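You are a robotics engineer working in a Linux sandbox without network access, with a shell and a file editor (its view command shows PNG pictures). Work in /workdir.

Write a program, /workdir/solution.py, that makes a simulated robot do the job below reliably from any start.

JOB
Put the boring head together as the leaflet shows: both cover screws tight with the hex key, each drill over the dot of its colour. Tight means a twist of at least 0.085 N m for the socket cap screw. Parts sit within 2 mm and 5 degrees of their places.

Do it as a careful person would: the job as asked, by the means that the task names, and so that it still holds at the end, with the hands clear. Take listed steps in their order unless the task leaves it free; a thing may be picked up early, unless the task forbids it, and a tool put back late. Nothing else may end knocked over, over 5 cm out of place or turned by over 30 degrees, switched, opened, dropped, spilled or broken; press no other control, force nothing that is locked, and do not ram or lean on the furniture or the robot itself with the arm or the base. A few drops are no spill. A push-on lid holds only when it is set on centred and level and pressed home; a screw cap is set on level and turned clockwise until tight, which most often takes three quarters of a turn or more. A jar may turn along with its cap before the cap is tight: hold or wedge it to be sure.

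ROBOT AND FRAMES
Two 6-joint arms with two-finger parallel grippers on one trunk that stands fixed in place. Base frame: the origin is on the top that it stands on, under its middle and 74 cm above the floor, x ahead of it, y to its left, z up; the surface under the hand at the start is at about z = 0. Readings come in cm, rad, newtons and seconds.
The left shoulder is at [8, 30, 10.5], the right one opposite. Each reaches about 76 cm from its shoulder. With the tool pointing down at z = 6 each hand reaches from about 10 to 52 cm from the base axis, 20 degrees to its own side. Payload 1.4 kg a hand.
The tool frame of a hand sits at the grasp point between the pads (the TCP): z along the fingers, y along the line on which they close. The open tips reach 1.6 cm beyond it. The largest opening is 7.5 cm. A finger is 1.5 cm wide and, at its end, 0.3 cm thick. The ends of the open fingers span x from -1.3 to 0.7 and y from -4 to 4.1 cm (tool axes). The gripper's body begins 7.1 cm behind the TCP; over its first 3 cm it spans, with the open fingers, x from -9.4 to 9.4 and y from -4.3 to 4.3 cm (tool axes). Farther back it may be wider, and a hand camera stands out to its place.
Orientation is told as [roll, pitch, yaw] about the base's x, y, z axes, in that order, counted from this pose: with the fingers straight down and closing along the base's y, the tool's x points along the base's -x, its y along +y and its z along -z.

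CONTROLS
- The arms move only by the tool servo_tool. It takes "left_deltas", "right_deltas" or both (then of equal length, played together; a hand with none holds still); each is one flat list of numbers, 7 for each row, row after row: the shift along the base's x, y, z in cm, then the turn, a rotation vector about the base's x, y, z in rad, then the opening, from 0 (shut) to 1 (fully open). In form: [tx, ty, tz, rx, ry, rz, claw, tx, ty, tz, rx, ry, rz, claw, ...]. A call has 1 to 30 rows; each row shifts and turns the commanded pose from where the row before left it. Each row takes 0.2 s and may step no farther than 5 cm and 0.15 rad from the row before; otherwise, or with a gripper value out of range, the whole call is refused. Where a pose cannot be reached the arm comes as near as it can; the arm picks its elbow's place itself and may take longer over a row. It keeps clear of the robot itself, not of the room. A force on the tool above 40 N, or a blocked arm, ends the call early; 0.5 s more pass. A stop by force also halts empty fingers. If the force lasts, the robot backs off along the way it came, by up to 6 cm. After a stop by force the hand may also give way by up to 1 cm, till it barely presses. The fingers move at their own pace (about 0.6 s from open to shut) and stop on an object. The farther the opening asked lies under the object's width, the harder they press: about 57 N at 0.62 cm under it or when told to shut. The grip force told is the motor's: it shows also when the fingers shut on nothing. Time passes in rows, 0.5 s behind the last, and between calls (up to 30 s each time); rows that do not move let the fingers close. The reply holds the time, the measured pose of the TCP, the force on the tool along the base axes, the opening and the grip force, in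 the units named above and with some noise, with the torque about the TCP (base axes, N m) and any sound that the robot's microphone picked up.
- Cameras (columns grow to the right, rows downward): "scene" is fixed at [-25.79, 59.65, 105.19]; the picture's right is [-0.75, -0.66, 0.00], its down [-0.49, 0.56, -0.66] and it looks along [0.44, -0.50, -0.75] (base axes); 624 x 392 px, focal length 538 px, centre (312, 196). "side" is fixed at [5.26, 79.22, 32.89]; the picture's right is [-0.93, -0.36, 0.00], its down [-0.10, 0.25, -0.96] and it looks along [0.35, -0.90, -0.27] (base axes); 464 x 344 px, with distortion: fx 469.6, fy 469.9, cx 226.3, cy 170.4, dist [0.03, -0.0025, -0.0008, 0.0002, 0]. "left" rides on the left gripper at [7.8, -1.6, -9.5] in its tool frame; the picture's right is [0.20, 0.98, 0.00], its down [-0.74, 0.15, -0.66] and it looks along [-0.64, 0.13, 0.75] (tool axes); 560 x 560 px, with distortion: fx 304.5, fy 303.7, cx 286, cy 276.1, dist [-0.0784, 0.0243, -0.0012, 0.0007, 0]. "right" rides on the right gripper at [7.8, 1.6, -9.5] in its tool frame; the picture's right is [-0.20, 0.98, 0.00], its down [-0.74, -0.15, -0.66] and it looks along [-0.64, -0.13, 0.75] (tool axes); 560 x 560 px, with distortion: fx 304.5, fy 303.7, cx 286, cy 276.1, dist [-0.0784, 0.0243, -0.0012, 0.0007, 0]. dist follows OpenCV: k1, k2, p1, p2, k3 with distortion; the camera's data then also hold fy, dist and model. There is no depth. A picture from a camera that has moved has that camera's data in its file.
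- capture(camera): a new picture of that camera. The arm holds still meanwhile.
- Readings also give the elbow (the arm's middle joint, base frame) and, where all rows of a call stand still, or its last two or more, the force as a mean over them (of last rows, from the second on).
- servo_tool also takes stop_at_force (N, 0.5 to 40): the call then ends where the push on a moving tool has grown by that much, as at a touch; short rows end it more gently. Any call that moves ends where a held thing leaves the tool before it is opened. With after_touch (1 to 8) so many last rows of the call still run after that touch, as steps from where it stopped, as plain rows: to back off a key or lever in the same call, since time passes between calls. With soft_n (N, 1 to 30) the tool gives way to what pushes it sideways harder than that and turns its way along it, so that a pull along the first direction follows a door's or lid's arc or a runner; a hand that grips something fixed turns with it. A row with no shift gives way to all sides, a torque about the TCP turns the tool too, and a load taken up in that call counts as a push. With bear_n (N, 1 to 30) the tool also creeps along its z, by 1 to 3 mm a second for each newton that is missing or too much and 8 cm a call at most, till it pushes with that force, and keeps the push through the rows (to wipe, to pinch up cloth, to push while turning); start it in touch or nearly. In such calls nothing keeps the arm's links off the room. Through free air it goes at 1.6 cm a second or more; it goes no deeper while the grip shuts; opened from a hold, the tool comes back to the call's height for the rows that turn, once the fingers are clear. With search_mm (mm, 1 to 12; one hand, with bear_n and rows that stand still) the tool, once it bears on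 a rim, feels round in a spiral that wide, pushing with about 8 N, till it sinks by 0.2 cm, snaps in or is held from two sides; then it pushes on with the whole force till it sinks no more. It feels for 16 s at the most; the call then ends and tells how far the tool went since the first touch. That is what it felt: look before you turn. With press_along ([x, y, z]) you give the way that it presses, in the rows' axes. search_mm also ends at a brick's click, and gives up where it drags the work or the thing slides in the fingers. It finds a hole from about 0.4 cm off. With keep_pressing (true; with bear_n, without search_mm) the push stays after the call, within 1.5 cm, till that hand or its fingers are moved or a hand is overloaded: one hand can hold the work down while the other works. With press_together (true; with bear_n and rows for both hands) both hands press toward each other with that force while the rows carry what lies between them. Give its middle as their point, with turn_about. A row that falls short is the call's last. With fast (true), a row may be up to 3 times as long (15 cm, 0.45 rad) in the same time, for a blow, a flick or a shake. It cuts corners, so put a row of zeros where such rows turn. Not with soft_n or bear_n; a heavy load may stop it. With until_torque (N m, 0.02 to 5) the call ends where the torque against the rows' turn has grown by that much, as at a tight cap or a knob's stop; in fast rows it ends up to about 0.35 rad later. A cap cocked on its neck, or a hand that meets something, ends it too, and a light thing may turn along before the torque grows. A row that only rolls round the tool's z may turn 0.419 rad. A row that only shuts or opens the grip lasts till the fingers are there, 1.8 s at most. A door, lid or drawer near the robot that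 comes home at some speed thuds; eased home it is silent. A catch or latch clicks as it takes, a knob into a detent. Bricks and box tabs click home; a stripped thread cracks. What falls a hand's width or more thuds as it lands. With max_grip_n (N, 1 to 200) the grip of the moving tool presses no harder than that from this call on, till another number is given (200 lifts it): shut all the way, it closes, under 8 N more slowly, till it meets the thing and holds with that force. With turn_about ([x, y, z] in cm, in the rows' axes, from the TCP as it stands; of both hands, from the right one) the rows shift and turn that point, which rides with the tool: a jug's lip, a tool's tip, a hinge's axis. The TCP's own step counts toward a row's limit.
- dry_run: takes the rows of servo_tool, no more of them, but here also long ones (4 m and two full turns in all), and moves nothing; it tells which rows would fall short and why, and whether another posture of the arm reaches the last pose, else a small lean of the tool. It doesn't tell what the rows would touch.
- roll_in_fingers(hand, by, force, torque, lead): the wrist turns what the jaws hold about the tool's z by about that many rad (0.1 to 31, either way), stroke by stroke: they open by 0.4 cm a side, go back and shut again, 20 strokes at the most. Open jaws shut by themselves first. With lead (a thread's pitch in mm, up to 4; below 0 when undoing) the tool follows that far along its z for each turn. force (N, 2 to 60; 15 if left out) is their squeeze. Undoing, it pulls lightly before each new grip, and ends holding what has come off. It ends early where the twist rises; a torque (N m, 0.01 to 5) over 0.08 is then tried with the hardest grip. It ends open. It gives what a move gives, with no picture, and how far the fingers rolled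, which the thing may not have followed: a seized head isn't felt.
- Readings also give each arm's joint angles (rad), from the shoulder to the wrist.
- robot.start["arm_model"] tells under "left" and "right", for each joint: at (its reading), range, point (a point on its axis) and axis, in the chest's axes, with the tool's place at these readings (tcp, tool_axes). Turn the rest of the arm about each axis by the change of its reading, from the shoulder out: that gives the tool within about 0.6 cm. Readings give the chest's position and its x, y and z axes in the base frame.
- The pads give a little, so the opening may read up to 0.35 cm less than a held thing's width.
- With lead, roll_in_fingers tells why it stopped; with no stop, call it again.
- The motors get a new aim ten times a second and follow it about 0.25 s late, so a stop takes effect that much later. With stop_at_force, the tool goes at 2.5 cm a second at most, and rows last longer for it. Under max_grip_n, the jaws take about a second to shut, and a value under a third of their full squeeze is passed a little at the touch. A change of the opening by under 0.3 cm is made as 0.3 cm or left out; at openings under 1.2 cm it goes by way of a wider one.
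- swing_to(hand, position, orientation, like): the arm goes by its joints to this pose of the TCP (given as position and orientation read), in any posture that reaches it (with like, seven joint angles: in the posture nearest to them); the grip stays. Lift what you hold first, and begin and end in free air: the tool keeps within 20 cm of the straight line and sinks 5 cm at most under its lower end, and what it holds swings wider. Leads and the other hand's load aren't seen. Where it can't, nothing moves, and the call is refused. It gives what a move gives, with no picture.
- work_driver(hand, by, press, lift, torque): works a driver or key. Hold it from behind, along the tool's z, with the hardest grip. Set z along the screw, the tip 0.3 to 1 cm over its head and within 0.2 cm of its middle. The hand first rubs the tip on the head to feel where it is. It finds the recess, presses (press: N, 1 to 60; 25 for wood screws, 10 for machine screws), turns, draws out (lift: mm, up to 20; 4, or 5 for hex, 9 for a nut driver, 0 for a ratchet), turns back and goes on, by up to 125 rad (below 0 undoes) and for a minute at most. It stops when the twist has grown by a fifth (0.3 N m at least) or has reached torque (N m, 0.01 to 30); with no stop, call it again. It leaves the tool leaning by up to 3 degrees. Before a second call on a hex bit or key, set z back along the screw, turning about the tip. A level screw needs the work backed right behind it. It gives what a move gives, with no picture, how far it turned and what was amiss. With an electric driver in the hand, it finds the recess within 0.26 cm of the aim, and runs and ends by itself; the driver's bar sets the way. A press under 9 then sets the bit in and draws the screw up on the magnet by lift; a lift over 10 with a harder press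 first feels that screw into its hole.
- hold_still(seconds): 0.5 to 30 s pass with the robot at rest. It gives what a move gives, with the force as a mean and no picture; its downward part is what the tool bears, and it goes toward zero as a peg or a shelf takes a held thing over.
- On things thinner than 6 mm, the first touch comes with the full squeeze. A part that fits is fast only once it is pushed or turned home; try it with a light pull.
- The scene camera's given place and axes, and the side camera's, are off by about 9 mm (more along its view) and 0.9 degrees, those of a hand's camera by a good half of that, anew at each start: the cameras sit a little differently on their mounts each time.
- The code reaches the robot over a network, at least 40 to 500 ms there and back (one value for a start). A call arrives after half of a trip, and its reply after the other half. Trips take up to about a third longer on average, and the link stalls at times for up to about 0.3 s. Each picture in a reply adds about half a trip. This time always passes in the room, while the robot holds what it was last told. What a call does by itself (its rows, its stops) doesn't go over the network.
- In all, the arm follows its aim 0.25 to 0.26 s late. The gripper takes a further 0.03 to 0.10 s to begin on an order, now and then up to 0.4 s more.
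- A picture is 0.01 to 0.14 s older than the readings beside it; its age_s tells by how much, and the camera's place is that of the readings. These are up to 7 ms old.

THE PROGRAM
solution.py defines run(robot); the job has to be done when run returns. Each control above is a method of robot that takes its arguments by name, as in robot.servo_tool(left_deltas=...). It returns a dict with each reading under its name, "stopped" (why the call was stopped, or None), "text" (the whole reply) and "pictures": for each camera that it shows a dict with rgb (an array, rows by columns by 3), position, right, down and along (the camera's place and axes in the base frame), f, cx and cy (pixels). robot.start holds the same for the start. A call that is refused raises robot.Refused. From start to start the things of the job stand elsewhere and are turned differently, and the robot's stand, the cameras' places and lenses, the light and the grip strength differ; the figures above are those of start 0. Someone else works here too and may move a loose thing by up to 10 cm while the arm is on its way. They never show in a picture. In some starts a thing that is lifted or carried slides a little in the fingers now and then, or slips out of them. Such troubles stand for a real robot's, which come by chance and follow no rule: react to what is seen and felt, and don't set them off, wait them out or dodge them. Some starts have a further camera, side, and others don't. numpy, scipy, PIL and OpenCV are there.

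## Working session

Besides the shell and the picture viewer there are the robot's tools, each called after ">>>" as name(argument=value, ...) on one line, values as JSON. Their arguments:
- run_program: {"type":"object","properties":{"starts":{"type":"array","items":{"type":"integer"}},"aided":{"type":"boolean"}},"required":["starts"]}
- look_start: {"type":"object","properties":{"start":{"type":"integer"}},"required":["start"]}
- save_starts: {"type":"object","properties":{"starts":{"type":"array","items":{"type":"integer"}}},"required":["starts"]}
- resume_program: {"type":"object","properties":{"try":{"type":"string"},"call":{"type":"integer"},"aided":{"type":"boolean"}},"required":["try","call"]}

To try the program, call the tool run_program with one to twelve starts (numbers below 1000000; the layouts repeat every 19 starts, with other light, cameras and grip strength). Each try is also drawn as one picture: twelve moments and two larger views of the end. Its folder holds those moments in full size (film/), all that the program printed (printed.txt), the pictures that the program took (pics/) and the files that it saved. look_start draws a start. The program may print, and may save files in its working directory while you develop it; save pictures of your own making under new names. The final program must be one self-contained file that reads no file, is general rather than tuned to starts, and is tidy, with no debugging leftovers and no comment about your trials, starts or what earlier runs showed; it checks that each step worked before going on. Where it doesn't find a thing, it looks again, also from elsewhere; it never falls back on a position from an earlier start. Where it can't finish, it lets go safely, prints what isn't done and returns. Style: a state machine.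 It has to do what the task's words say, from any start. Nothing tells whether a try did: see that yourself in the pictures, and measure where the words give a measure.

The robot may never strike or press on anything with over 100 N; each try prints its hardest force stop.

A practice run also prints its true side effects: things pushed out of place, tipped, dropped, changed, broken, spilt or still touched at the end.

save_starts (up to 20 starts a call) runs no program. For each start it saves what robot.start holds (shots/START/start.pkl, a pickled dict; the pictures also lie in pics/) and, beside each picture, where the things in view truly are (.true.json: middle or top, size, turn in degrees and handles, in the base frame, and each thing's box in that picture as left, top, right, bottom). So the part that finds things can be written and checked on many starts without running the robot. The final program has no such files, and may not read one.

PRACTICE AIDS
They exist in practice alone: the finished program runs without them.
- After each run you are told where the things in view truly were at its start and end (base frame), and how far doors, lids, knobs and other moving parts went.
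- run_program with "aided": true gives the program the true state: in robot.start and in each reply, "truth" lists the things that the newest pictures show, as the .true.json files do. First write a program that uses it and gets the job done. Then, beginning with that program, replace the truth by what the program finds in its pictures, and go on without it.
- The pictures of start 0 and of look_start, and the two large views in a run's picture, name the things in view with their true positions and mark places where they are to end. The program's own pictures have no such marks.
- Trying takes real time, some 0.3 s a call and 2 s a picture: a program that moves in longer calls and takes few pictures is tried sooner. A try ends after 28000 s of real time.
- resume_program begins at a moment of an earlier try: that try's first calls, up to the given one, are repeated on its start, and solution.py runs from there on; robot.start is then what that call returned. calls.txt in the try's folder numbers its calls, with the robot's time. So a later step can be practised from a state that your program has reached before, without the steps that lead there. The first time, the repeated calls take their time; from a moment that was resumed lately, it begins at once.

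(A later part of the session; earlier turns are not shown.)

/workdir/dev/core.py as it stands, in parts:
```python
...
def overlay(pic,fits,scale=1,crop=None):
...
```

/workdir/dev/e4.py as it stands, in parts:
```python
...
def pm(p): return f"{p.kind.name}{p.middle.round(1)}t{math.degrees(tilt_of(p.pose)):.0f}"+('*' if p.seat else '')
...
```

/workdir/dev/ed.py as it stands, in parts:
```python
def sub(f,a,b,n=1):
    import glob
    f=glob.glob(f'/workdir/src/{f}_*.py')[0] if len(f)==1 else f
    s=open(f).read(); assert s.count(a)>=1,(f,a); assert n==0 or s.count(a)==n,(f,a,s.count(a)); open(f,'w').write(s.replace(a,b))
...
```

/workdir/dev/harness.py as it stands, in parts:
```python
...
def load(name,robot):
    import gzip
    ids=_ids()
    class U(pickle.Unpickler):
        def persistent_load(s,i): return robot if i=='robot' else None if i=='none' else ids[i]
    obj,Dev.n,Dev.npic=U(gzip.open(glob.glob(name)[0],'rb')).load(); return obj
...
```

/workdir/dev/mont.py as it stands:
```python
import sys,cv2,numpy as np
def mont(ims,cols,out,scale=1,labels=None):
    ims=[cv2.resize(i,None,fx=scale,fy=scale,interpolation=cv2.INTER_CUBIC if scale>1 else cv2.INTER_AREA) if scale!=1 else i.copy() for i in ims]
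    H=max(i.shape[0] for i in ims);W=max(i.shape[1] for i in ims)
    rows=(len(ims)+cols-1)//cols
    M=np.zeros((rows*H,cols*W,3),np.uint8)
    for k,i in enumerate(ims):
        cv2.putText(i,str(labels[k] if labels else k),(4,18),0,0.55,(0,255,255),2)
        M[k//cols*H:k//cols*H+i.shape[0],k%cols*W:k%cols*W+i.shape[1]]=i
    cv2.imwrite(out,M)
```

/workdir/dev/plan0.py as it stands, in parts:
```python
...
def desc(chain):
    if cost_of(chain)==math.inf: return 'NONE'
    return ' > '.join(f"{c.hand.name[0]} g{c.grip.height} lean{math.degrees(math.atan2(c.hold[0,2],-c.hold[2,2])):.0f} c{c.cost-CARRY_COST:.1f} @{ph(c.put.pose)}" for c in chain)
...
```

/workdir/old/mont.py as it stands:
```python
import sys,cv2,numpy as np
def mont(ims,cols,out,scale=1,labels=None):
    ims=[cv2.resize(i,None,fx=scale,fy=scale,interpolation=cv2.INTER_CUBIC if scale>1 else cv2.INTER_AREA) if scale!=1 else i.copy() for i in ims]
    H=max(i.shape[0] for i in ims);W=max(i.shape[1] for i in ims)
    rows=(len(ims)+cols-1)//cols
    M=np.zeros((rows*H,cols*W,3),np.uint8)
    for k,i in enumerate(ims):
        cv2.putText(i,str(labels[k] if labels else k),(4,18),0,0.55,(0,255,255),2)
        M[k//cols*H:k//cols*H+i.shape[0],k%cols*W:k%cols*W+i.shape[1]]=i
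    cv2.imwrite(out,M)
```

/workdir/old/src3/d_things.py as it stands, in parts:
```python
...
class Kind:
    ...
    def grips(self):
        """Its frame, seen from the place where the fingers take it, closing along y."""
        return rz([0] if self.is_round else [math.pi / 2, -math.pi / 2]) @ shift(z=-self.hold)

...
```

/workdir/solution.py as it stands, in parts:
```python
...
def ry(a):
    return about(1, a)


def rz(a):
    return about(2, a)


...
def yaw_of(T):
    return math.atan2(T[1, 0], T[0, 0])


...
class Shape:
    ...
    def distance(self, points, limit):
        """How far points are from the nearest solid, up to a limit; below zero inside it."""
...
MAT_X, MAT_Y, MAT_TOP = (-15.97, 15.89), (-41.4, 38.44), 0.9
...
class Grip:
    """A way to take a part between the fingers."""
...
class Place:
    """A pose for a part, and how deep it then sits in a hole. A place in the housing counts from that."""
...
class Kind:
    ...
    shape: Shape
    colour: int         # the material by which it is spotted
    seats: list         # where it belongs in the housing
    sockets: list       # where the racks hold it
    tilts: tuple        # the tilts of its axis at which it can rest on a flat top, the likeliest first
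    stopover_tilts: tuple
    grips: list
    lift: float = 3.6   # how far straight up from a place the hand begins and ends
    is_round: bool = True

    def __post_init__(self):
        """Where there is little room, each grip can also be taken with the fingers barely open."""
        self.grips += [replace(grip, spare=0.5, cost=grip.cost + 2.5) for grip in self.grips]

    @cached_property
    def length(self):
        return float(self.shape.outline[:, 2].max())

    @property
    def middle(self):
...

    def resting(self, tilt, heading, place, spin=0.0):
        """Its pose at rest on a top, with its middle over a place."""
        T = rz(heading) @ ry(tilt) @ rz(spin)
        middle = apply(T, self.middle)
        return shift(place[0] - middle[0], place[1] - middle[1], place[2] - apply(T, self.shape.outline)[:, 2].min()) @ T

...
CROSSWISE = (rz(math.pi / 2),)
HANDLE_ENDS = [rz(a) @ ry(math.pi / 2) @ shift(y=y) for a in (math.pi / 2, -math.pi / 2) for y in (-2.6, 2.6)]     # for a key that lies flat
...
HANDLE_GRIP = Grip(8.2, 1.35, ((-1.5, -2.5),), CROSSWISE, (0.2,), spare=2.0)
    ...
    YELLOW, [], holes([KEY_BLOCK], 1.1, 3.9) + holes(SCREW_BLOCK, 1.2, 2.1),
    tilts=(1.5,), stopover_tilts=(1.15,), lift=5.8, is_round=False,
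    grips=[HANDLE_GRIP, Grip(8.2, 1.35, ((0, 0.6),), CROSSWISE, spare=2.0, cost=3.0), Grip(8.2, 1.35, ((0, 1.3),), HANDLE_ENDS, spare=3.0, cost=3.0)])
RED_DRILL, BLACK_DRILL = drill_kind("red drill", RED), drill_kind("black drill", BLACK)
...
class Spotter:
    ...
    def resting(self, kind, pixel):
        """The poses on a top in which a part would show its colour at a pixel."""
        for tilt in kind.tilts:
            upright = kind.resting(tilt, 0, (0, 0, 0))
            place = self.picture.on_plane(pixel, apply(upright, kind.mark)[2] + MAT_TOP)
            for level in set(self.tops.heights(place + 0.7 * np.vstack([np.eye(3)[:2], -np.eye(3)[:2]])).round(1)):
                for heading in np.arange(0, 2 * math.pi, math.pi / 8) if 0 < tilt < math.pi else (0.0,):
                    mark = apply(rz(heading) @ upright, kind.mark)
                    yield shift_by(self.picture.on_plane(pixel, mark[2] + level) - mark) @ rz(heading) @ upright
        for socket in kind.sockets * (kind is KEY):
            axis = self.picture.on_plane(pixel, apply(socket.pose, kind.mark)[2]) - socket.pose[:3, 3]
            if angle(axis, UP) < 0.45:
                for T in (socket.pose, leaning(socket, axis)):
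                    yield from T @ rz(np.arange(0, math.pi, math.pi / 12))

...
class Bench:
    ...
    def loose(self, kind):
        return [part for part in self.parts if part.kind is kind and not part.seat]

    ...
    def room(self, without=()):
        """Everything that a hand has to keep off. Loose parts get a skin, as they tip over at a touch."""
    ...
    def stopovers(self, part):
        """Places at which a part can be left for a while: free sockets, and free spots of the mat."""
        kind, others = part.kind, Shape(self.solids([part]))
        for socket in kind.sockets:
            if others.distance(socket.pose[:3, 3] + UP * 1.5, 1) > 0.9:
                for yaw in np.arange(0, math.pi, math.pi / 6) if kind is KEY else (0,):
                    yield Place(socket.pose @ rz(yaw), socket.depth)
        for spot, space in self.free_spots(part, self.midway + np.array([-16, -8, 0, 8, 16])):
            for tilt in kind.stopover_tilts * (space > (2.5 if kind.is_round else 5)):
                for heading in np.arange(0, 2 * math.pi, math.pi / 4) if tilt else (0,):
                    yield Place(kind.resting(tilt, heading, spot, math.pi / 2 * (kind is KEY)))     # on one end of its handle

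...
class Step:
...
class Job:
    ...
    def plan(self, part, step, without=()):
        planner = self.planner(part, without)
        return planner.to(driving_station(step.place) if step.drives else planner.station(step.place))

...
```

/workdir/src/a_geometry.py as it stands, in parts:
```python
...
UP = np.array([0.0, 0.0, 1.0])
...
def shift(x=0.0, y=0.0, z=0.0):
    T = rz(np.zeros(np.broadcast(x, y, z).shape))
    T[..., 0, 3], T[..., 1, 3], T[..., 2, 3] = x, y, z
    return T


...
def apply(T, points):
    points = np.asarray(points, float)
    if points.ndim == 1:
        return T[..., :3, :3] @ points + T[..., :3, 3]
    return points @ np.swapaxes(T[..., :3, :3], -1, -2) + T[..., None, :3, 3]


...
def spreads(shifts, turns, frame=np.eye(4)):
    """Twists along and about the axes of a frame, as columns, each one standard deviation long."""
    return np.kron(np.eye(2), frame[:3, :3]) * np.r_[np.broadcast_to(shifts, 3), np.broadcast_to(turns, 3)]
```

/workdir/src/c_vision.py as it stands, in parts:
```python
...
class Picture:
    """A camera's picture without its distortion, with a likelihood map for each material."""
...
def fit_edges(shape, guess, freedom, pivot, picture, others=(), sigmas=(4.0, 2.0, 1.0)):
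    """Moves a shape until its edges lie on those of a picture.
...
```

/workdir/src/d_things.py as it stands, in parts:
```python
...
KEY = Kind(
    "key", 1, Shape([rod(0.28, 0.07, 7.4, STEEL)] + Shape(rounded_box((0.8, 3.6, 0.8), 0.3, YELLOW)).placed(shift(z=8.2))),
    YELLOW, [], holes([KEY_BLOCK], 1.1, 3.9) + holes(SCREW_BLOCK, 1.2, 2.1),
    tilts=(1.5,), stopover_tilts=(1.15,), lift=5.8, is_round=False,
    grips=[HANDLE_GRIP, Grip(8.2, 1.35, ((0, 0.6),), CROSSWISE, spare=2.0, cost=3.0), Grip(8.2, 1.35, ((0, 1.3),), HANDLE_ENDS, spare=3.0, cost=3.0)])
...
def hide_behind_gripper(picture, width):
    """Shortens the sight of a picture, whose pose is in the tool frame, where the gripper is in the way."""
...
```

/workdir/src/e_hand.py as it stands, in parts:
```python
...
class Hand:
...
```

```bash
cd /workdir; cat src/c_vision.py; cat dev/harness.py | head -150
```

```text
# ---------------------------------------------------------------------------
# Vision: shapes of boxes and rods, fitted to the edges and colours of pictures
# ---------------------------------------------------------------------------

MAT, WOOD, GREEN, BRASS, RED, BLACK, STEEL, WHITE, HOLE, YELLOW, FINGER, BACKGROUND, DOT, UNKNOWN = range(14)

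# Mean and spread of log(red / blue), log greenness and log brightness, with the mat's tint taken out.
COLOURS = {
    MAT: ((-0.52, 0.00, 0.0), (0.11, 0.05, 0.45)),
    WOOD: ((0.46, 0.00, 0.4), (0.17, 0.06, 0.60)),
    GREEN: ((0.03, 0.28, 0.0), (0.16, 0.09, 0.70)),
    BRASS: ((1.10, 0.30, -0.1), (0.42, 0.17, 0.70)),
    RED: ((1.10, -0.65, -0.4), (0.45, 0.25, 0.60)),
    BLACK: ((-0.15, 0.00, -1.3), (0.33, 0.08, 0.36)),
    STEEL: ((-0.03, 0.00, -0.1), (0.20, 0.06, 0.75)),
    WHITE: ((0.02, 0.00, 0.4), (0.14, 0.06, 0.50)),
    HOLE: ((0.10, 0.00, -1.0), (0.40, 0.12, 0.80)),
    YELLOW: ((1.60, 0.65, 0.2), (0.50, 0.22, 0.50)),
    FINGER: ((0.08, 0.00, -0.8), (0.16, 0.06, 0.42)),
}
QUARTER_TURN = np.array([[0.0, 1.0], [-1.0, 0.0]])
BORDER = 30
FAR = 1e4
BACKDROP_SIZE = 50      # a solid larger than this is backdrop: its edges aren't used


class Picture:
    """A camera's picture without its distortion, with a likelihood map for each material."""

    def __init__(self, data, usual_tint=None):
        rows, cols = data["rgb"].shape[:2]
        self.f = float(data["f"])
        self.centre = np.array([data["cx"], data["cy"]], float) + BORDER
        given = np.array([[data["f"], 0, data["cx"]], [0, data.get("fy", data["f"]), data["cy"]], [0, 0, 1]], float)
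        plain = np.array([[self.f, 0, self.centre[0]], [0, self.f, self.centre[1]], [0, 0, 1]])
        size = (cols + 2 * BORDER, rows + 2 * BORDER)
        mx, my = cv2.initUndistortRectifyMap(given, np.array(data.get("dist", np.zeros(5)), float), None, plain, size, cv2.CV_32FC1)
        self.rgb = cv2.remap(data["rgb"].astype(np.float32), mx - 0.5, my - 0.5, cv2.INTER_CUBIC, borderMode=cv2.BORDER_REPLICATE).clip(0, 255)
        # How far each pixel sees: nothing outside the frame, and no farther than the fingers where they are in the way.
        self.sight = np.where((mx > 2) & (my > 2) & (mx < cols - 2) & (my < rows - 2), FAR, 0).astype(np.float32)
        axes = np.array([data["right"], data["down"], data["along"]]).T
        self.pose = shift_by(data["position"]) @ turn_by(rotvec(axes))
        self.trusted = False    # whether the pose is good enough to measure things by
        self.classify(usual_tint)

    def classify(self, usual_tint):
        """Takes the tint from the mat where enough of it shows, and rates every pixel for each material."""
        r, g, b = cv2.split(np.log(cv2.GaussianBlur(self.rgb, (0, 0), 0.7) + 12))
        colour = np.array([r - b, g - (r + b) / 2, (r + g + b) / 3])
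        coarse = colour[:, ::4, ::4][:, self.sight[::4, ::4] > 0]
        mat = coarse[:, (coarse[0] < -0.3) & (abs(coarse[1]) < 0.15) & (coarse[2] > 4.0)]
        if mat.shape[1] > (20 if usual_tint is None else 300):
            self.tint = np.median(mat, 1) - COLOURS[MAT][0]
        else:
            self.tint = np.array([0, 0, 4.8]) if usual_tint is None else usual_tint
        self.likelihood = np.full((UNKNOWN + 1,) + r.shape, 0.5, np.float32)
        for material, (mean, spread) in COLOURS.items():
            off = 1 + sum(np.square((c - float(m)) / s) for c, m, s in zip(colour, mean + self.tint, spread)) / 8
            self.likelihood[material] = 1 / (off * off * off)
        self.likelihood[BACKGROUND] = np.square(np.square(1 - self.likelihood[FINGER]))
        self.likelihood[DOT] = np.maximum(self.likelihood[RED], self.likelihood[BLACK])

    @property
    def eye(self):
        return self.pose[:3, 3]

    def project(self, points):
        local = apply(inv(self.pose), points)
        return local[..., :2] / np.maximum(local[..., 2:], 1e-3) * self.f + self.centre

    def rays(self, pixels):
        flat = (np.asarray(pixels, float) - self.centre) / self.f
        return unit(np.concatenate([flat, np.ones(flat.shape[:-1] + (1,))], -1)) @ self.pose[:3, :3].T

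    def on_plane(self, pixels, height):
        rays = self.rays(pixels)
        return self.eye + rays * ((height - self.eye[2]) / np.minimum(rays[..., 2], -1e-3))[..., None]

    def index(self, pixels):
        rows, cols = self.sight.shape
        return np.rint(pixels[..., 1].clip(0, rows - 1)).astype(int), np.rint(pixels[..., 0].clip(0, cols - 1)).astype(int)

    def shows(self, pixels, distance):
        return self.sight[self.index(pixels)] > distance

    def rate(self, pixels, materials):
        return self.likelihood[(materials,) + self.index(pixels)]


def box(x, y, z, material):
    ranges = np.array([x, y, z], float)
    return False, shift(*ranges.mean(1)), np.diff(ranges)[:, 0] / 2, material


def rod(radius, z0, z1, material):
    return True, shift(z=(z0 + z1) / 2), np.array([radius, radius, (z1 - z0) / 2]), material


def disc(radius, centre, material, facing=np.eye(4), layer=1):
    """A round mark or the mouth of a hole, lying on a face."""
    return True, shift(*centre) @ facing, np.array([radius, radius, 0.002 * layer]), material


def rounded_box(half, radius, material):
    """A box about the origin, with rods for its rounded edges."""
    solids, inner = [box(*[(0.3 * radius - h, h - 0.3 * radius) for h in half], material)], np.array(half) - radius
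    for axis, facing in enumerate((ry(math.pi / 2), rx(math.pi / 2), np.eye(4))):
        for signs in ((0, 1, 1), (0, 1, -1), (0, -1, 1), (0, -1, -1)):
            solids.append((True, shift_by(inner * np.roll(signs, axis)) @ facing, np.array([radius, radius, inner[axis]]), material))
    return solids


class Shape:
    """Boxes and rods in one frame: casts rays at them and lists points along their edges."""

    def __init__(self, solids):
        self.solids = solids
        self.round = np.array([s[0] for s in solids])
        self.frames = np.array([s[1] for s in solids])
        self.sizes = np.array([s[2] for s in solids])
        self.materials = np.array([s[3] for s in solids] + [UNKNOWN])

    def placed(self, T):
        return [(kind, T @ frame, size, material) for kind, frame, size, material in self.solids]

    def cast(self, origin, rays):
        """For each ray: the distance to the first solid, that solid (-1 for none) and its face."""
        R = self.frames[:, :3, :3]
        o = np.einsum("mi,mij->mj", origin - self.frames[:, :3, 3], R)[:, :, None].astype(np.float32)
        d = (R.transpose(0, 2, 1) @ rays.T).astype(np.float32)
        d[abs(d) < 1e-7] = 1e-7
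        half = self.sizes[:, :, None].astype(np.float32) / abs(d)
        enter, leave = -o / d - half, -o / d + half
        k = self.round
        a = d[k, 0] ** 2 + d[k, 1] ** 2
        middle = -(o[k, 0] * d[k, 0] + o[k, 1] * d[k, 1]) / a
        chord = (self.sizes[k, :1] ** 2 - (o[k, 0] + middle * d[k, 0]) ** 2 - (o[k, 1] + middle * d[k, 1]) ** 2) / a
        chord = np.sign(chord) * np.sqrt(abs(chord))
        enter[k, 0] = enter[k, 1] = middle - chord
        leave[k, 0] = leave[k, 1] = middle + chord
        first = enter.max(1)
        first[(first > leave.min(1)) | (first < 0)] = FAR
        solid, each = first.argmin(0), np.arange(len(rays))
        distance = first[solid, each]
        return distance, np.where(distance < FAR, solid, -1), enter[solid, :, each].argmax(1)

    def heights(self, places):
        """How high the solids reach over places, given by rows that begin with x and y."""
        eye = UP * FAR / 2
        rays = unit(np.c_[places[:, :2], np.zeros(len(places))] - eye)
        return (eye[2] + rays[:, 2] * self.cast(eye, rays)[0]).clip(0)

    def distance(self, points, limit):
        """How far points are from the nearest solid, up to a limit; below zero inside it."""
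        flat = points.reshape(-1, 3)
        nearest = np.full(len(flat), float(limit))
        x, y, z = np.ascontiguousarray(flat.T)
        for is_round, frame, size, _ in self.solids:
            if size.min() < 0.02:
                continue
            centre, reach = frame[:3, 3], abs(frame[:3, :3]) @ size + limit
            near = np.flatnonzero(abs(y - centre[1]) < reach[1])
            near = near[(abs(x[near] - centre[0]) < reach[0]) & (abs(z[near] - centre[2]) < reach[2])]
            if len(near):
                local = abs((flat[near] - centre) @ frame[:3, :3])
                if is_round:
                    local = np.c_[np.hypot(local[:, 0], local[:, 1]), local[:, 2]]
                beyond = local - size[-local.shape[1]:]
                nearest[near] = np.minimum(nearest[near], norm(np.maximum(beyond, 0)) + np.minimum(beyond.max(1), 0))
        return nearest.reshape(points.shape[:-1])

    @cached_property
    def fixed_edges(self):
        """Rows of a point on an edge, in units of its solid's size, the edge's tangent and the solid's number."""
        rows = []
        for k, (is_round, _, size, _) in enumerate(self.solids):
            if is_round:
                a = np.linspace(0, 2 * math.pi, int(np.clip(size[0] * 45, 16, 60)), endpoint=False)
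                for end in (1, -1)[: 1 + (size[2] > 0.02)]:
                    rows.append(np.c_[np.cos(a), np.sin(a), a * 0 + end, -np.sin(a), np.cos(a), a * 0, a * 0 + k])
            elif size.max() < BACKDROP_SIZE:
                for axis in range(3):
                    count = int(min(size[axis] * 2 / 0.3, 90))
                    for u, v in ((1, 1), (1, -1), (-1, 1), (-1, -1)) * (count > 0):
                        row = np.zeros((count, 7))
                        row[:, axis] = (np.arange(count) + 0.5) * 2 / count - 1
                        row[:, (axis + 1) % 3], row[:, (axis + 2) % 3], row[:, 3 + axis], row[:, 6] = u, v, 1, k
                        rows.append(row)
        return np.vstack(rows)

    @cached_property
    def outline(self):
        return self.place_rows(self.fixed_edges)[0]

    def place_rows(self, rows):
        k = rows[:, 6].astype(int)
        R = self.frames[k, :3, :3]
        return np.einsum("nij,nj->ni", R, rows[:, :3] * self.sizes[k]) + self.frames[k, :3, 3], np.einsum("nij,nj->ni", R, rows[:, 3:6])

    def edges(self, eye):
        """Points on the edges and on the rods' outlines as seen from eye, with their tangents."""
        rows = [self.fixed_edges]
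        for k in np.flatnonzero(self.round & (self.sizes[:, 2] > 0.1)):
            x, y, _ = apply(inv(self.frames[k]), eye)
            if math.hypot(x, y) > self.sizes[k, 0]:
                count = max(2, int(self.sizes[k, 2] * 2 / 0.09))
                z = (np.arange(count) + 0.5) * 2 / count - 1
                for side in (-1, 1):
                    a = math.atan2(y, x) + side * math.acos(self.sizes[k, 0] / math.hypot(x, y))
                    rows.append(np.c_[z * 0 + math.cos(a), z * 0 + math.sin(a), z, z * 0, z * 0, z * 0 + 1, z * 0 + k])
        return self.place_rows(np.vstack(rows))

    @cached_property
    def skin(self):
        """Points on the edges and along the sides of the rods."""
        return np.vstack([self.edges(eye)[0][::5] for eye in FAR * np.eye(3)[:2]])

    def visible_edges(self, picture, T, others):
        """The edge points that stand out clearly in a picture, their normals there and the materials on their two sides."""
        eye = picture.eye
        points, tangents = self.edges(apply(inv(T), eye))
        world = apply(T, points)
        pixels, depth = picture.project(world), norm(world - eye)
        along = picture.project(world + 0.01 * tangents @ T[:3, :3].T) - pixels
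        keep = np.flatnonzero(picture.shows(pixels, depth) & (norm(along) > 0.02))
        scene = Shape(self.placed(T) + list(others))
        keep = keep[scene.cast(eye, unit(world[keep] - eye))[0] > depth[keep] - 0.04]
        across = unit(along[keep]) @ QUARTER_TURN
        probes = pixels[keep] + np.array([-2.2, -0.4, 0.4, 2.2])[:, None, None] * across
        distance, solid, face = (a.reshape(4, -1) for a in scene.cast(eye, picture.rays(probes.reshape(-1, 2))))
        material = np.where(picture.shows(probes, distance - 1), scene.materials[solid], FINGER)
        look = np.where(material == FINGER, -1, material * 3 + face * (material != YELLOW))
        step = abs(distance[1] - distance[2]) > 0.05 * depth[keep]
        clear = ((look[1] != look[2]) | step) & (look[0] == look[1]) & (look[2] == look[3])
        clear &= (material[1] != UNKNOWN) | (material[2] != UNKNOWN)
        clear &= picture.shows(probes[0], depth[keep]) & picture.shows(probes[3], depth[keep])
        return points[keep[clear]], across[clear], material[1:3, clear]


class EdgeMatches:
    """The edge points of a shape that a picture should show, each with the picture's edges near it."""

    def __init__(self, picture, shape, T, others, reach):
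        self.picture = picture
        self.points, self.across, self.sides = shape.visible_edges(picture, T, others)
        self.pixels = picture.project(apply(T, self.points))
        if len(self.points):
            self.search(reach)

    def search(self, reach):
        """Finds the steps in colour across each edge and rates them by the materials on their two sides."""
        picture = self.picture
        s = np.arange(-reach - 1.5, reach + 1.6, 0.5)
        line = self.pixels[:, None] + s[None, :, None] * self.across[:, None]
        along = self.across[:, None, ::-1] * [1, -1]
        profile = sum(cv2.remap(picture.rgb, (line + k * along).astype(np.float32), None, cv2.INTER_LINEAR) for k in (-1, 0, 1)) / 3
        profile = cv2.GaussianBlur(profile, (5, 1), 0.9)
        slope = norm(profile[:, 2:] - profile[:, :-2])
        before, peak, after = slope[:, :-2], slope[:, 1:-1], slope[:, 2:]
        self.offsets = s[2:-2] + 0.25 * (after - before) / np.maximum(2 * peak - before - after, 1e-3)
        line, side = line[:, 2:-2], 2.0 * self.across[:, None]
        fits = picture.rate(line - side, self.sides[0][:, None]) * picture.rate(line + side, self.sides[1][:, None])
        strength = peak ** 2 / (peak ** 2 + 12.0 ** 2)
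        self.weights = ((peak > before) & (peak >= after) & picture.shows(line, 0)) * strength * fits / (fits + 0.02)
        self.offsets[self.weights == 0] = 0

    def pull(self, T, sigma):
        """How far, in pixels, each point has to go to meet its edge, and how sure that is."""
        gone = ((self.picture.project(apply(T, self.points)) - self.pixels) * self.across).sum(1)
        gaps = self.offsets - gone[:, None]
        weights = self.weights * np.exp(-0.5 * (gaps / sigma) ** 2)
        total = weights.sum(1)
        return (weights * gaps).sum(1) / (total + 1e-9), total / (total + 0.15)

    def found(self, T):
        """How surely each point lies on an edge, allowing for a shape that is a little off from the real thing."""
        slack = 0.025 * self.picture.f / norm(apply(T, self.points) - self.picture.eye)
        return self.pull(T, np.hypot(0.6, slack)[:, None])[1]

    def jacobian(self, T, pivot):
        camera = self.picture.pose
        world = apply(T, self.points)
        local = apply(inv(camera), world)
        g = np.c_[self.across, -(self.across * local[:, :2]).sum(1) / local[:, 2]] * (self.picture.f / local[:, 2:])
        g = g @ camera[:3, :3].T
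        return np.c_[g, np.cross(world - pivot, g)]


@dataclass
class Fit:
    pose: np.ndarray
    freedom: np.ndarray
    amounts: np.ndarray         # how far it went from the first guess in each of its freedoms
    doubts: np.ndarray          # the covariance of these amounts
    found: float                # how many of the expected edge points were found
    count: int                  # how many were expected

    @property
    def covariance(self):
        """Of a twist about the fit's pivot."""
        return self.freedom @ self.doubts @ self.freedom.T

    @property
    def support(self):
        return self.found / max(self.count, 1)

    @property
    def strain(self):
        return norm(self.amounts)

    @property
    def is_good(self):
        return self.count >= 12 and self.support > 0.46 + 0.8 / math.sqrt(self.count)

    @property
    def is_bad(self):
        return self.count >= 30 and self.support < 0.44


def fit_edges(shape, guess, freedom, pivot, picture, others=(), sigmas=(4.0, 2.0, 1.0)):
    """Moves a shape until its edges lie on those of a picture.

    The columns of freedom are the twists about pivot that it may make, each one standard deviation long.
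    """
    x, T = np.zeros(freedom.shape[1]), guess
    for sigma in sigmas:
        matches = EdgeMatches(picture, shape, T, others, math.ceil(2.5 * sigma + 1))
        if not len(matches.points):
            return Fit(T, freedom, x, np.eye(len(x)), 0.0, 0)
        for _ in range(6):
            gaps, sure = matches.pull(T, sigma)
            J = matches.jacobian(T, pivot + (freedom @ x)[:3]) @ freedom
            sure = sure / (sigma ** 2 * (0.5 + sure.sum() / 150))
            information = np.eye(len(x)) + J.T @ (J * sure[:, None])
            x = x + np.linalg.solve(information, J.T @ (gaps * sure) - x)
            T = twisted(guess, freedom @ x, pivot)
    return Fit(T, freedom, x, inv(information), float(matches.found(T).sum()), len(matches.points))


def fit_colours(shape, guess, freedom, pivot, picture, others=()):
    """Rough search for the pose at which the faces of a shape lie on their colours in a picture."""
    rows, cols = picture.sight.shape
    rays, eye = picture.rays(np.mgrid[-40:cols + 40:6, -40:rows + 40:6].reshape(2, -1).T), picture.eye
    scene = Shape(shape.placed(guess) + list(others))
    distance, solid, _ = scene.cast(eye, rays)
    keep = (solid < len(shape.solids)) & (scene.materials[solid] != UNKNOWN)
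    points, materials = (eye + rays * distance[:, None])[keep], scene.materials[solid[keep]]
    if len(points) < 50:
        return guess
    random = np.random.default_rng(0)
    keep = random.random(len(points)) < np.where(materials <= WOOD, 600, 250) / np.bincount(materials)[materials]
    points, materials = points[keep], materials[keep]
    rating = np.where(picture.sight < FAR, np.float32(-0.15), np.minimum(np.log((picture.likelihood + 0.03) * 5), 0))
    for layer in rating:
        layer[:] = cv2.GaussianBlur(layer, (0, 0), 2.0)
    mean, spread = np.zeros(freedom.shape[1]), np.eye(freedom.shape[1])
    for _ in range(16):
        trials = random.multivariate_normal(mean, spread, 400)
        pixels = picture.project(apply(twisted(np.eye(4), trials @ freedom.T, pivot), points))
        scores = rating[(materials,) + picture.index(pixels)].sum(1) - 1.5 * (trials ** 2).sum(1)
        best = trials[np.argsort(scores)[-50:]]
        spread = 0.85 * (best - mean).T @ (best - mean) / len(best) + 0.15 * spread
        mean = best.mean(0)
    return twisted(guess, freedom @ mean, pivot)


import core, traceback
from core import *
class Dev:
    truth=None; limit=2400; org=None; all=[]; n=0; npic=0; pic=None; fits=[]; out='.'; t=0; draw=True; verbose=True; file=sys.stdout
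class Recorder:
    def __init__(s,robot):
        s._r=robot; s.start=robot.start; s.Refused=robot.Refused; s._f=open('calls.pkl','wb'); s._dump('start',{},robot.start)
    def _dump(s,name,kw,r):
        r=dict(r); r['pictures']={k:{**v,'rgb':cv2.imencode('.png',v['rgb'])[1]} for k,v in (r.get('pictures') or {}).items()}
        pickle.dump((name,kw,r),s._f); s._f.flush()
    def __getattr__(s,name):
        def call(**kw):
            r=getattr(s._r,name)(**kw); s._dump(name,kw,r); after(name,kw,r); return r
        return call
def after(name,kw,r):
    Dev.n+=1; Dev.t=r.get('time_s',Dev.t)
    if Dev.t>Dev.limit: raise End('time limit')
    if name=='capture': Dev.truth=r.get('truth')
    ex=[l for l in r.get('text','').split('\n') if ('reach' in l or 'short' in l or 'would meet' in l or 'sound' in l)]
    if ex or r.get('stopped'): dbg(f'  !! {name}',r.get('stopped'),[e[:200] for e in ex])
def dbg(*a):
    if Dev.verbose: print(f'#{Dev.n} p{Dev.npic} {Dev.t:.0f}s',*a,flush=True,file=Dev.file)
def records(run):
    f=open(glob.glob(f'/workdir/runs/{run}*/calls.pkl')[0],'rb')
    while True:
        try: name,kw,r=pickle.load(f)
        except EOFError: return
        for v in r['pictures'].values(): v['rgb']=cv2.imdecode(v['rgb'],1)
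        yield name,kw,r
class End(BaseException): pass
class Replayer:
    class Refused(Exception): pass
    def __init__(s,run,skip=0):
        s._g=records(run); s.start=next(s._g)[2]
        for _ in range(skip): next(s._g)
    def __getattr__(s,name):
        def call(**kw):
            try: n,k,r=next(s._g)
            except StopIteration: raise End('log ends')
            if n!=name: raise End(f'diverged at {Dev.n}: {n} recorded, {name} called')
            after(name,kw,r); return r
        return call
def flush():
    if Dev.pic is not None and Dev.draw:
        os.makedirs(Dev.out+'/ov',exist_ok=True); cv2.imwrite(f'{Dev.out}/ov/{Dev.npic:03d}.jpg',overlay(Dev.pic,Dev.fits,2,(20,20,600,430)),[cv2.IMWRITE_JPEG_QUALITY,88])
    Dev.pic=None; Dev.fits=[]
_fe=core.fit_edges
_em=EdgeMatches.__init__
def em(s,*a): _em(s,*a); Dev.em=s
EdgeMatches.__init__=em
def fe(shape,*a,**k):
    f=_fe(shape,*a,**k); f.matches=[Dev.em] if f.count else []
    if Dev.draw and shape is not BOARD and shape is not HOUSING: mark(f); Dev.fits.append(f)
    f.shape=shape; Dev.last=f; Dev.all=Dev.all[-5:]+[f]; return f
core.fit_edges=fit_edges=fe
_cap=Hand.capture
def cap(self):
    flush(); Dev.npic+=1; Dev.pic=_cap(self); return Dev.pic
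Hand.capture=cap
_learn=Calibration.learn
def learn(self,q,ways,camera,cov):
    T=self.tool(q,ways); Dev.innov=dd(camera@inv(self.mount),T)+f' s{Dev.last.support:.2f} n{Dev.last.count}'; _learn(self,q,ways,camera,cov)
Calibration.learn=learn
_look=Bench.look
def look(self,hand,*a,**k):
    Dev.innov=None; p=_look(self,hand,*a,**k)
    if Dev.verbose>1 or Dev.innov is None: dbg('look',hand.name,Dev.innov or f'no kit fit s{Dev.last.support:.2f} n{Dev.last.count}')
    return p
Bench.look=look
def _ids():
    d={}
    for k in KINDS:
        d[k.name]=k
        for n in ('seats','sockets','grips'):
            for i,o in enumerate(getattr(k,n)): d[f'{k.name}.{n}.{i}']=o
    return d
def save(obj,name):
    ids={id(o):k for k,o in _ids().items()}
    class P(pickle.Pickler):
        def persistent_id(s,o):
            if isinstance(o,(Recorder,Replayer)): return 'robot'
            if id(o) in ids: return ids[id(o)]
            if isinstance(o,Fit): return 'none'
        def reducer_override(s,o):
            if isinstance(o,Picture): return (object.__new__,(Picture,),{k:(v.astype(np.float16) if k=='sight' else v) for k,v in o.__dict__.items() if k not in ('rgb','likelihood')})
            return NotImplemented
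    import gzip
    with gzip.open(name,'wb',1) as f: P(f).dump((obj,Dev.n,Dev.npic))
def load(name,robot):
    import gzip
    ids=_ids()
    class U(pickle.Unpickler):
        def persistent_load(s,i): return robot if i=='robot' else None if i=='none' else ids[i]
    obj,Dev.n,Dev.npic=U(gzip.open(glob.glob(name)[0],'rb')).load(); return obj
def launch(robot,main):
    t=time.time(); Dev.file=open('log.txt','w'); dbg(time.strftime('%X'))
    try: main(Recorder(robot))
    except End as e: print(e)
    except Exception: traceback.print_exc(file=sys.stdout)
    flush(); import resource; print(f'real {time.time()-t:.0f}s cpu {time.process_time():.0f}s calls {Dev.n} pics {Dev.npic} mem {resource.getrusage(0).ru_maxrss//1024}')
def replay(run,main,skip=0):
    Dev.out='/workdir/v'
    try: main(Replayer(run,skip))
    except End as e: print(e)
    flush()
def resume(name,robot):
    b=load('/workdir/runs/'+name,robot); bench=b.bench
    if 'left_position' in robot.start:
        for h in bench.hands:
            old=h.joints; h.note(robot.start)
            if abs(h.joints-old).max()>0.003: h.aim=h.joints
    return b
```

>>> save_starts(starts=[92])

```text
shots/92: start.pkl, pics/000_scene.true.json, pics/000_right.true.json, pics/000_left.true.json, pics/000_side.true.json
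```

```bash
cd /workdir; cat dev/core.py; cat dev/plan0.py | head -60
```

```text
import glob,pickle,sys,os,time
for _f in sorted(glob.glob('/workdir/src/[a-y]_*.py')):
    exec(compile(open(_f).read(),_f,'exec'),globals())
np.set_printoptions(precision=2,suppress=True,linewidth=170)
cv2.setNumThreads(1)
from mont import mont
ORIG={0:(37.5,-5),3:(32.5,5),18:(32.5,5),4:(32.5,-10),5:(37.5,0),7:(32.5,-5),9:(37.5,10),10:(32.5,10),13:(32.5,10),15:(32.5,10),16:(37.5,-5)}
def overlay(pic,fits,scale=1,crop=None):
    im=cv2.resize((255*(pic.rgb[:,:,::-1]/255)**0.75).astype(np.uint8),None,fx=scale,fy=scale,interpolation=cv2.INTER_CUBIC)
    for fit in fits:
        if not hasattr(fit,'marks'): mark(fit)
        for p,px,s in fit.marks:
            if p!=id(pic): continue
            for q,w in zip(px,s):
                c=tuple(np.rint((q+0.5)*scale-0.5).astype(int)); cv2.circle(im,c,0 if scale<3 else 1,(0,255,0) if w>0.4 else (0,0,255),-1)
    if crop is not None: x0,y0,x1,y1=[int(max(0,c)*scale) for c in crop]; im=im[y0:y1,x0:x1]
    return im
def mark(fit): fit.marks=[(id(m.picture),m.picture.project(apply(fit.pose,m.points)),m.found(fit.pose)) for m in fit.matches]
def ph(T):
    "place, tilt, heading"
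    return f"[{T[0,3]:.2f} {T[1,3]:.2f} {T[2,3]:.2f}] t{math.degrees(angle(T[:3,2],UP)):.1f} h{math.degrees(math.atan2(T[1,2],T[0,2])):.0f}"
def dd(A,B):
    d=difference(A,B); return f"{d[:3]} {np.degrees(d[3:]).round(1)}"
from harness import *
import json
NAMES={'geared spindle':SPINDLE,'socket cap screw':SCREW,'red dowel drill':RED_DRILL,'black dowel drill':BLACK_DRILL,'brass index pin':PIN,'yellow t-handle hex key':KEY,'gear cover plate':COVER}
def truth_parts(things,org):
    out=[]
    for t in things:
        k=NAMES.get(t['name'])
        if k is None: continue
        c=np.array(t['centre'])-(*org,0)
        if k is COVER: T=shift(*c)@rz(math.radians(t['yaw']+90))@shift(z=-0.4)
        elif k is KEY: T=shift(*c)@rz(math.radians(t['yaw']+90))@shift(z=-4.5)
        else: T=shift(*c)@rz(math.radians(t['yaw']))@ry(math.radians(t['tilt']))@shift(z=-k.length/2)
        out.append(Part(k,T))
    return out
def layout(n):
    s=pickle.load(open(f'/workdir/shots/{n}/start.pkl','rb'))
    class R: start=s
    org=ORIG.get(n%19,(37.5,5)); b=Bench(R,shift(*org)); b.surveyed=True; things={}
    for f in glob.glob(f'/workdir/shots/{n}/pics/*.true.json'):
        for t in json.load(open(f))['things']: things[(t['name'],tuple(t['centre']))]=t
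    b.parts=truth_parts(things.values(),org)
    if not any(p.kind is KEY for p in b.parts): b.parts.append(Part(KEY,KEY.sockets[0].pose))
    for p in b.parts:
        if p.kind is SCREW and tilt_of(p.pose)>1: p.pose=SCREW.resting(1.428,heading_of(p.pose),(*p.middle[:2],BOARD.heights(p.middle[None])[0]))
    return b
def desc(chain):
    if cost_of(chain)==math.inf: return 'NONE'
    return ' > '.join(f"{c.hand.name[0]} g{c.grip.height} lean{math.degrees(math.atan2(c.hold[0,2],-c.hold[2,2])):.0f} c{c.cost-CARRY_COST:.1f} @{ph(c.put.pose)}" for c in chain)
if __name__=='__main__':
  for n in map(int,sys.argv[1:]):
    b=layout(n); print('LAYOUT',n,ORIG.get(n,(37.5,5)),[k.name for k in KINDS if b.lacks(k)]); t=time.time()
    b.redness=np.array([1,-1,1,-1,1,-1.]); j=Job(None); j.bench=b; j.looks=100
    def begin(part,chain,drives=False,o=j.begin):
        if len(chain)>1 or cost_of(chain)>CARRY_COST+2 or part.kind is not j.step.kind or part.kind is KEY: print('  ',f'{time.time()-t:.0f}s',j.step.kind.name,':',part.kind.name,ph(part.pose),desc(chain))
        return o(part,chain,drives)
    j.begin=begin
    for it in range(60):
        s=j.choose()
        if s in (State.SEARCH,State.GIVE_UP):
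            print('   STUCK',j.step,[ph(p.pose) for p in b.loose(j.step.kind)])
            if j.step.kind is KEY: break
            c=b.loose(j.step.kind)
            if c: b.parts.remove(c[0])
            p=Part(j.step.kind,j.step.place.pose); p.update(p.pose,10,b.housing); b.parts.append(p); continue
        if s in (State.FINISH,State.DUMP,State.INSPECT,State.NUDGE): print('  ',s); break
        h=j.hand
        if s is State.TAKE: b.parts.remove(j.part); h.held=Part(j.part.kind,j.carry.hold); h.grip=j.carry.grip
        if j.when_held is State.APPROACH: b.seated(j.step.place).tight=True; continue
        p=Part(h.held.kind,j.carry.put.pose); p.update(p.pose,10,b.housing); b.parts.append(p); h.held=None
    print(f'  {time.time()-t:.0f}s')
```

```bash
cd /workdir/dev; cat > /tmp/a.py <<'E'
from harness import *
import json
s=pickle.load(open('/workdir/shots/92/start.pkl','rb'))
class R: start=s
h=Hand(R,'right',shift(37.5,-5))
ims=[]
for n in (1092,1095,1097):
    d=json.load(open(f'/workdir/runs/034_start92/pics/{n}_right.json')); d['rgb']=cv2.imread(f'/workdir/runs/034_start92/pics/{n}_right.png')[:,:,::-1]
    p=Picture(d,h.tint); p.pose=h.calibration.mount; hide_behind_gripper(p,1.35)
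    g=KEY.grips[1]; res=[]
    for l,H in zip(g.leans,g.holds):
        piv=apply(H,UP*8.2)
        f=fit_edges(KEY.shape,H,spreads((0.07,0.04,0.07),(0.012,0.15,0.012)),piv,p,[],(12,6,3,1.5,1))
        res.append((f.found,l,f))
    res.sort(key=lambda r:-r[0])
    for fo,l,f in res[:4]: print(n,round(math.degrees(l)),f'{f.support:.2f}',f.count,f.amounts)
    ims.append(overlay(p,[res[0][2]],3,(230,150,400,430)))
mont(ims,3,'/workdir/v/m.png')
E
PYTHONPATH=$PYTHONPATH:. python /tmp/a.py
```

```text
1092 53 0.31 324 [-0.47  2.06  0.68  1.67 -0.59  1.42]
1092 30 0.32 289 [ 1.1   1.11  1.61 -0.2   1.65  1.31]
1092 38 0.31 290 [1.17 1.12 1.52 0.18 0.78 1.06]
1092 45 0.31 285 [ 1.37  1.18  1.27  0.39 -0.09  0.65]
1095 53 0.30 326 [-0.97  1.85  1.24  1.4  -0.6   1.66]
1095 45 0.29 287 [ 0.96  1.24  1.66  0.91 -0.08  0.42]
1095 82 0.25 305 [ 0.74 -0.57  0.57  3.76 -0.85  0.89]
1095 68 0.25 302 [ 0.57 -0.41  0.6   3.44  0.87  1.37]
1097 53 0.33 308 [-0.93  1.6   2.81 -0.7  -1.08  1.63]
1097 38 0.31 287 [ 1.39  1.25  1.58 -2.62  0.43 -0.23]
1097 45 0.31 287 [ 1.4   1.31  1.53 -2.64 -0.44 -0.15]
1097 68 0.30 289 [-0.67  1.22 -0.81 -0.01  0.27  4.5 ]
```

View /workdir/v/m.png

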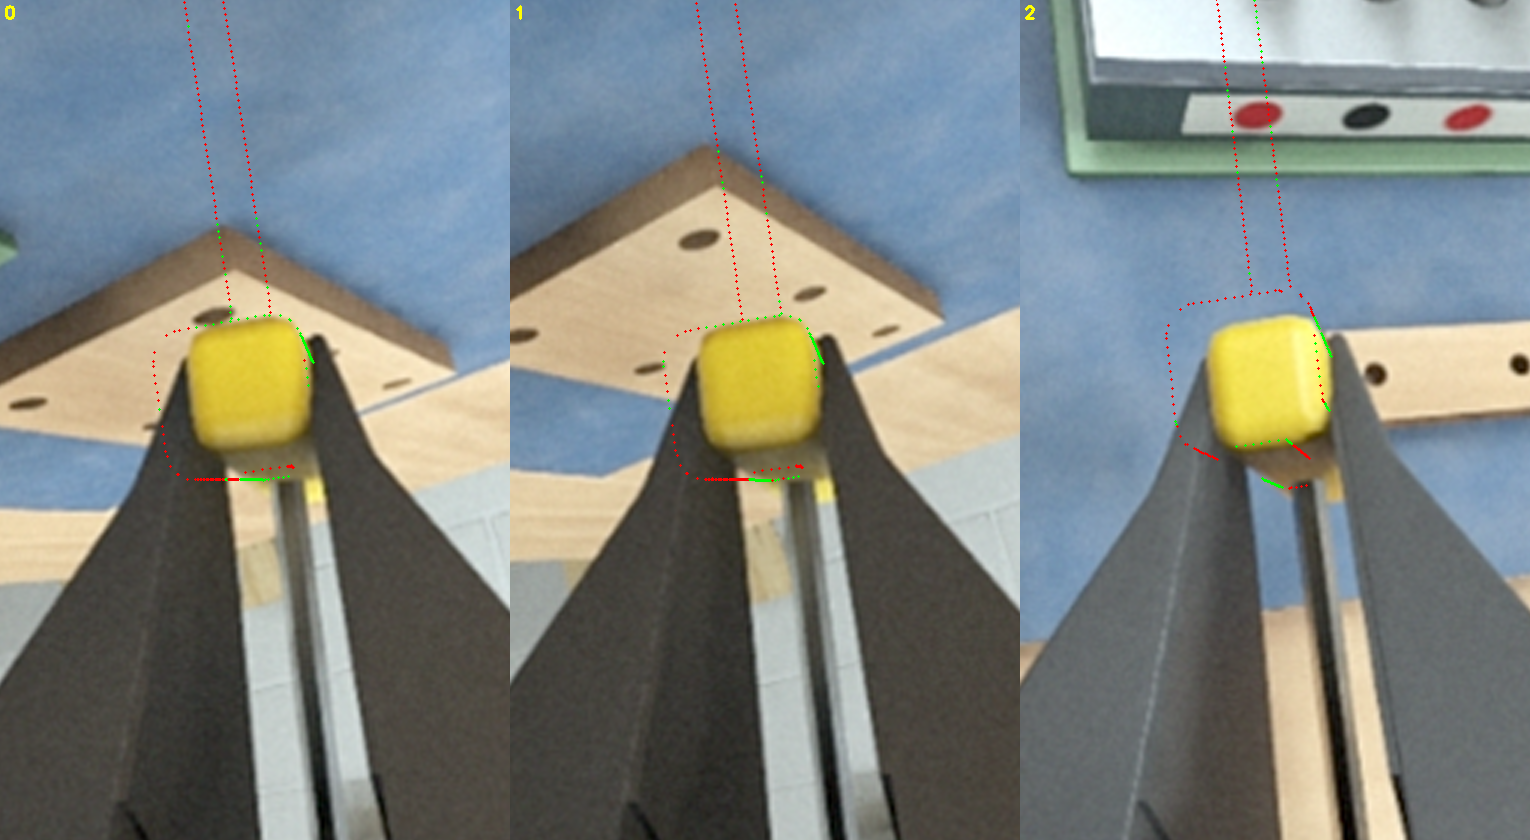

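```bash
cd /workdir/dev; cat ed.py; cp ../solution.py ../old/solution_034.py; cat > /tmp/e.py <<'E'
from ed import *
sub('d','''    is_round: bool = True

    def __post''','''    is_round: bool = True
    on_end: float = None    # the tilt at which it rests a quarter turn round, on one end of its handle

    def __post''')
sub('d','''    def resting(self, tilt, heading, place, spin=0.0):
        """Its pose at rest on a top, with its middle over a place."""
        T = rz(heading) @ ry(tilt) @ rz(spin)
''','''    def headings(self, tilt, count):
        """The ways that it can be turned on a top, as far as they look different."""
        return np.arange(count if 0 < tilt < math.pi or not self.is_round else 1) * 2 * math.pi / count

    def resting(self, tilt, heading, place):
        """Its pose at rest on a top, with its middle over a place."""
        T = rz(heading) @ ry(tilt) @ rz(math.pi / 2 * (tilt == self.on_end))
''')
sub('d','''    tilts=(1.5,), stopover_tilts=(1.15,), lift=5.8, is_round=False,
    grips=[HANDLE_GRIP, Grip(8.2, 1.35, ((0, 0.6),), CROSSWISE, spare=2.0, cost=3.0), Grip(8.2, 1.35, ((0, 1.3),), HANDLE_ENDS, spare=3.0, cost=3.0)])''',
'''    tilts=(1.5, 1.15, math.pi), stopover_tilts=(1.5, 1.15), lift=5.8, is_round=False, on_end=1.15,
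    grips=[HANDLE_GRIP, Grip(8.2, 1.35, ((0, 0.6),), CROSSWISE, spare=2.0, cost=3.0), Grip(8.2, 1.35, ((0, 1.3),), HANDLE_ENDS, spare=3.0, cost=3.0),
           Grip(2.5, 0.55, ((0, 1.35),), leans=(-2.3, -2.15, -2.0, 2.0, 2.15, 2.3), spare=2.0, cost=3.0)])''')
sub('g','''for heading in np.arange(0, 2 * math.pi, math.pi / 8) if 0 < tilt < math.pi else (0.0,):''','''for heading in kind.headings(tilt, 16):''')
sub('g','''                for heading in np.arange(0, 2 * math.pi, math.pi / 4) if tilt else (0,):
                    yield Place(kind.resting(tilt, heading, spot, math.pi / 2 * (kind is KEY)))     # on one end of its handle''',
'''                for heading in kind.headings(tilt, 8):
                    yield Place(kind.resting(tilt, heading, spot))''')
E
PYTHONPATH=$PYTHONPATH:. python /tmp/e.py; grep -n "resting(" ../src/*.py; cat > /tmp/a.py <<'E'
from e4 import *
j=load('/workdir/runs/033_start82/s/'+sorted(os.listdir('/workdir/runs/033_start82/s'),key=lambda s:int(s[:-4]))[-1],None)
b=j.bench; key=b.loose(KEY)[0]; print(pm(key),b.midway)
rnd=np.random.default_rng(1)
for tilt in (math.pi,1.5,1.15):
  for k in range(7):
    while True:
        key.pose=KEY.resting(tilt,rnd.uniform(0,6.3),(rnd.uniform(-14,-4),rnd.uniform(-22,18),MAT_TOP))
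        if b.room([key]).distance(apply(key.pose,KEY.shape.skin)+(0,0,0.1),1).min()>0.02: break
    t=time.time(); ch=j.plan(key,Step(KEY,j.key_home)); print(pm(key),f'yaw{math.degrees(yaw_of(key.pose)):.0f}',desc(ch),f'{time.time()-t:.1f}s')
E
PYTHONPATH=$PYTHONPATH:. python /tmp/a.py
```

```text
def sub(f,a,b,n=1):
    import glob
    f=glob.glob(f'/workdir/src/{f}_*.py')[0] if len(f)==1 else f
    s=open(f).read(); assert s.count(a)>=1,(f,a); assert n==0 or s.count(a)==n,(f,a,s.count(a)); open(f,'w').write(s.replace(a,b))
def between(f,a,b,new):
    "replaces from the start of a up to the start of b"
    import glob
    f=glob.glob(f'/workdir/src/{f}_*.py')[0] if len(f)==1 else f
    s=open(f).read(); assert s.count(a)==1,(f,a,s.count(a)); i=s.index(a); j=s.index(b,i+len(a)) if b else len(s); open(f,'w').write(s[:i]+new+s[j:])
../src/d_things.py:134:    def resting(self, tilt, heading, place):
../src/g_bench.py:56:        rest = kind.resting(min(kind.tilts, key=lambda t: abs(t - tilt)), heading, (*middle[:2], level))
../src/g_bench.py:62:def fit_resting(kind, T, spread, housing, picture, others, sigmas):
../src/g_bench.py:109:    def resting(self, kind, pixel):
../src/g_bench.py:112:            upright = kind.resting(tilt, 0, (0, 0, 0))
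../src/g_bench.py:167:                fit = fit_resting(kind, T, spread, self.housing, self.picture, self.known, (3, 1.5, 1))
../src/g_bench.py:286:                    yield Place(kind.resting(tilt, heading, spot))
../src/g_bench.py:379:            fit = fit_resting(part.kind, part.pose, 0.4, self.housing, picture, fixtures + self.solids([part]), (4, 2, 1))
key[ 10.5 -27.    5.6]t0 -4.21190063459729
key[ -4.5 -16.2   5.4]t180 yaw5 NONE 0.8s
key[-6.5 -0.5  5.4]t180 yaw-170 NONE 0.9s
key[-12.7  -5.9   5.4]t180 yaw-16 NONE 0.9s
key[-6.8 -0.4  5.4]t180 yaw167 NONE 0.9s
key[-12.4  16.8   5.4]t180 yaw-80 NONE 0.9s
key[-12.8   2.9   5.4]t180 yaw6 NONE 0.9s
key[-7.9 14.7  5.4]t180 yaw100 NONE 0.9s
key[-8.7 -3.6  1.5]t86 yaw14 r g8.2 lean-45 c4.9 @[-9.80 -17.23 1.17] t85.9 h-135 > r g8.2 lean-15 c6.0 @[-8.86 -16.40 1.13] t65.9 h180 > r g8.2 lean30 c5.1 @[10.50 -27.00 1.10] t0.0 h0 7.4s
key[-11.4  11.6   1.5]t86 yaw-146 r g8.2 lean-82 c6.4 @[-12.97 -12.29 1.13] t65.9 h-90 > r g8.2 lean30 c5.1 @[10.50 -27.00 1.10] t0.0 h0 7.4s
key[-8.9  8.1  1.5]t86 yaw-176 l g8.2 lean-15 c6.1 @[-15.87 -19.30 1.13] t65.9 h45 > l g8.2 lean-67 c6.4 @[10.50 -27.00 1.10] t0.0 h0 7.6s
key[-13.2  12.2   1.5]t86 yaw69 l g8.2 lean-52 c4.3 @[-17.46 13.60 1.17] t85.9 h0 > l g8.2 lean-22 c5.9 @[-8.86 -20.40 1.13] t65.9 h180 > r g8.2 lean30 c5.0 @[10.50 -27.00 1.10] t0.0 h0 7.4s
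key[-13.9   3.8   1.5]t86 yaw99 l g8.2 lean-22 c5.1 @[-8.86 -20.40 1.13] t65.9 h180 > r g8.2 lean30 c5.0 @[10.50 -27.00 1.10] t0.0 h0 8.1s
key[-13.4  11.    1.5]t86 yaw-60 r g8.2 lean-90 c6.5 @[-8.86 -20.40 1.13] t65.9 h180 > r g8.2 lean30 c5.0 @[10.50 -27.00 1.10] t0.0 h0 8.0s
key[-12.2  -6.1   1.5]t86 yaw-110 r g8.2 lean-15 c6.1 @[-8.86 -16.40 1.13] t65.9 h180 > r g8.2 lean30 c5.1 @[10.50 -27.00 1.10] t0.0 h0 7.9s
key[-11.4  -5.2   3. ]t66 yaw92 l g8.2 lean-82 c3.4 @[-12.97 17.71 1.13] t65.9 h-90 > r g8.2 lean30 c4.9 @[10.50 -27.00 1.10] t0.0 h0 6.9s
key[-7.5 -4.8  3. ]t66 yaw-8 r g8.2 lean30 c5.0 @[10.50 -27.00 1.10] t0.0 h0 6.6s
key[-7.7 10.4  3. ]t66 yaw43 l g8.2 lean45 c3.5 @[-12.97 17.71 1.13] t65.9 h-90 > r g8.2 lean30 c4.9 @[10.50 -27.00 1.10] t0.0 h0 5.8s
key[ -8.6 -14.1   3. ]t66 yaw-147 r g8.2 lean45 c6.7 @[10.50 -27.00 1.10] t0.0 h0 5.6s
key[-11.6 -11.7   3. ]t66 yaw90 l g8.2 lean-82 c3.4 @[-12.97 17.71 1.13] t65.9 h-90 > r g8.2 lean30 c4.9 @[10.50 -27.00 1.10] t0.0 h0 6.7s
key[-11.4   8.5   3. ]t66 yaw116 l g8.2 lean68 c6.4 @[-10.00 5.50 1.20] t0.0 h0 > r g8.2 lean-11 c1.1 @[10.50 -27.00 1.10] t0.0 h0 6.5s
key[-12.7  -7.    3. ]t66 yaw-18 r g8.2 lean30 c4.9 @[10.50 -27.00 1.10] t0.0 h0 6.2s
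```

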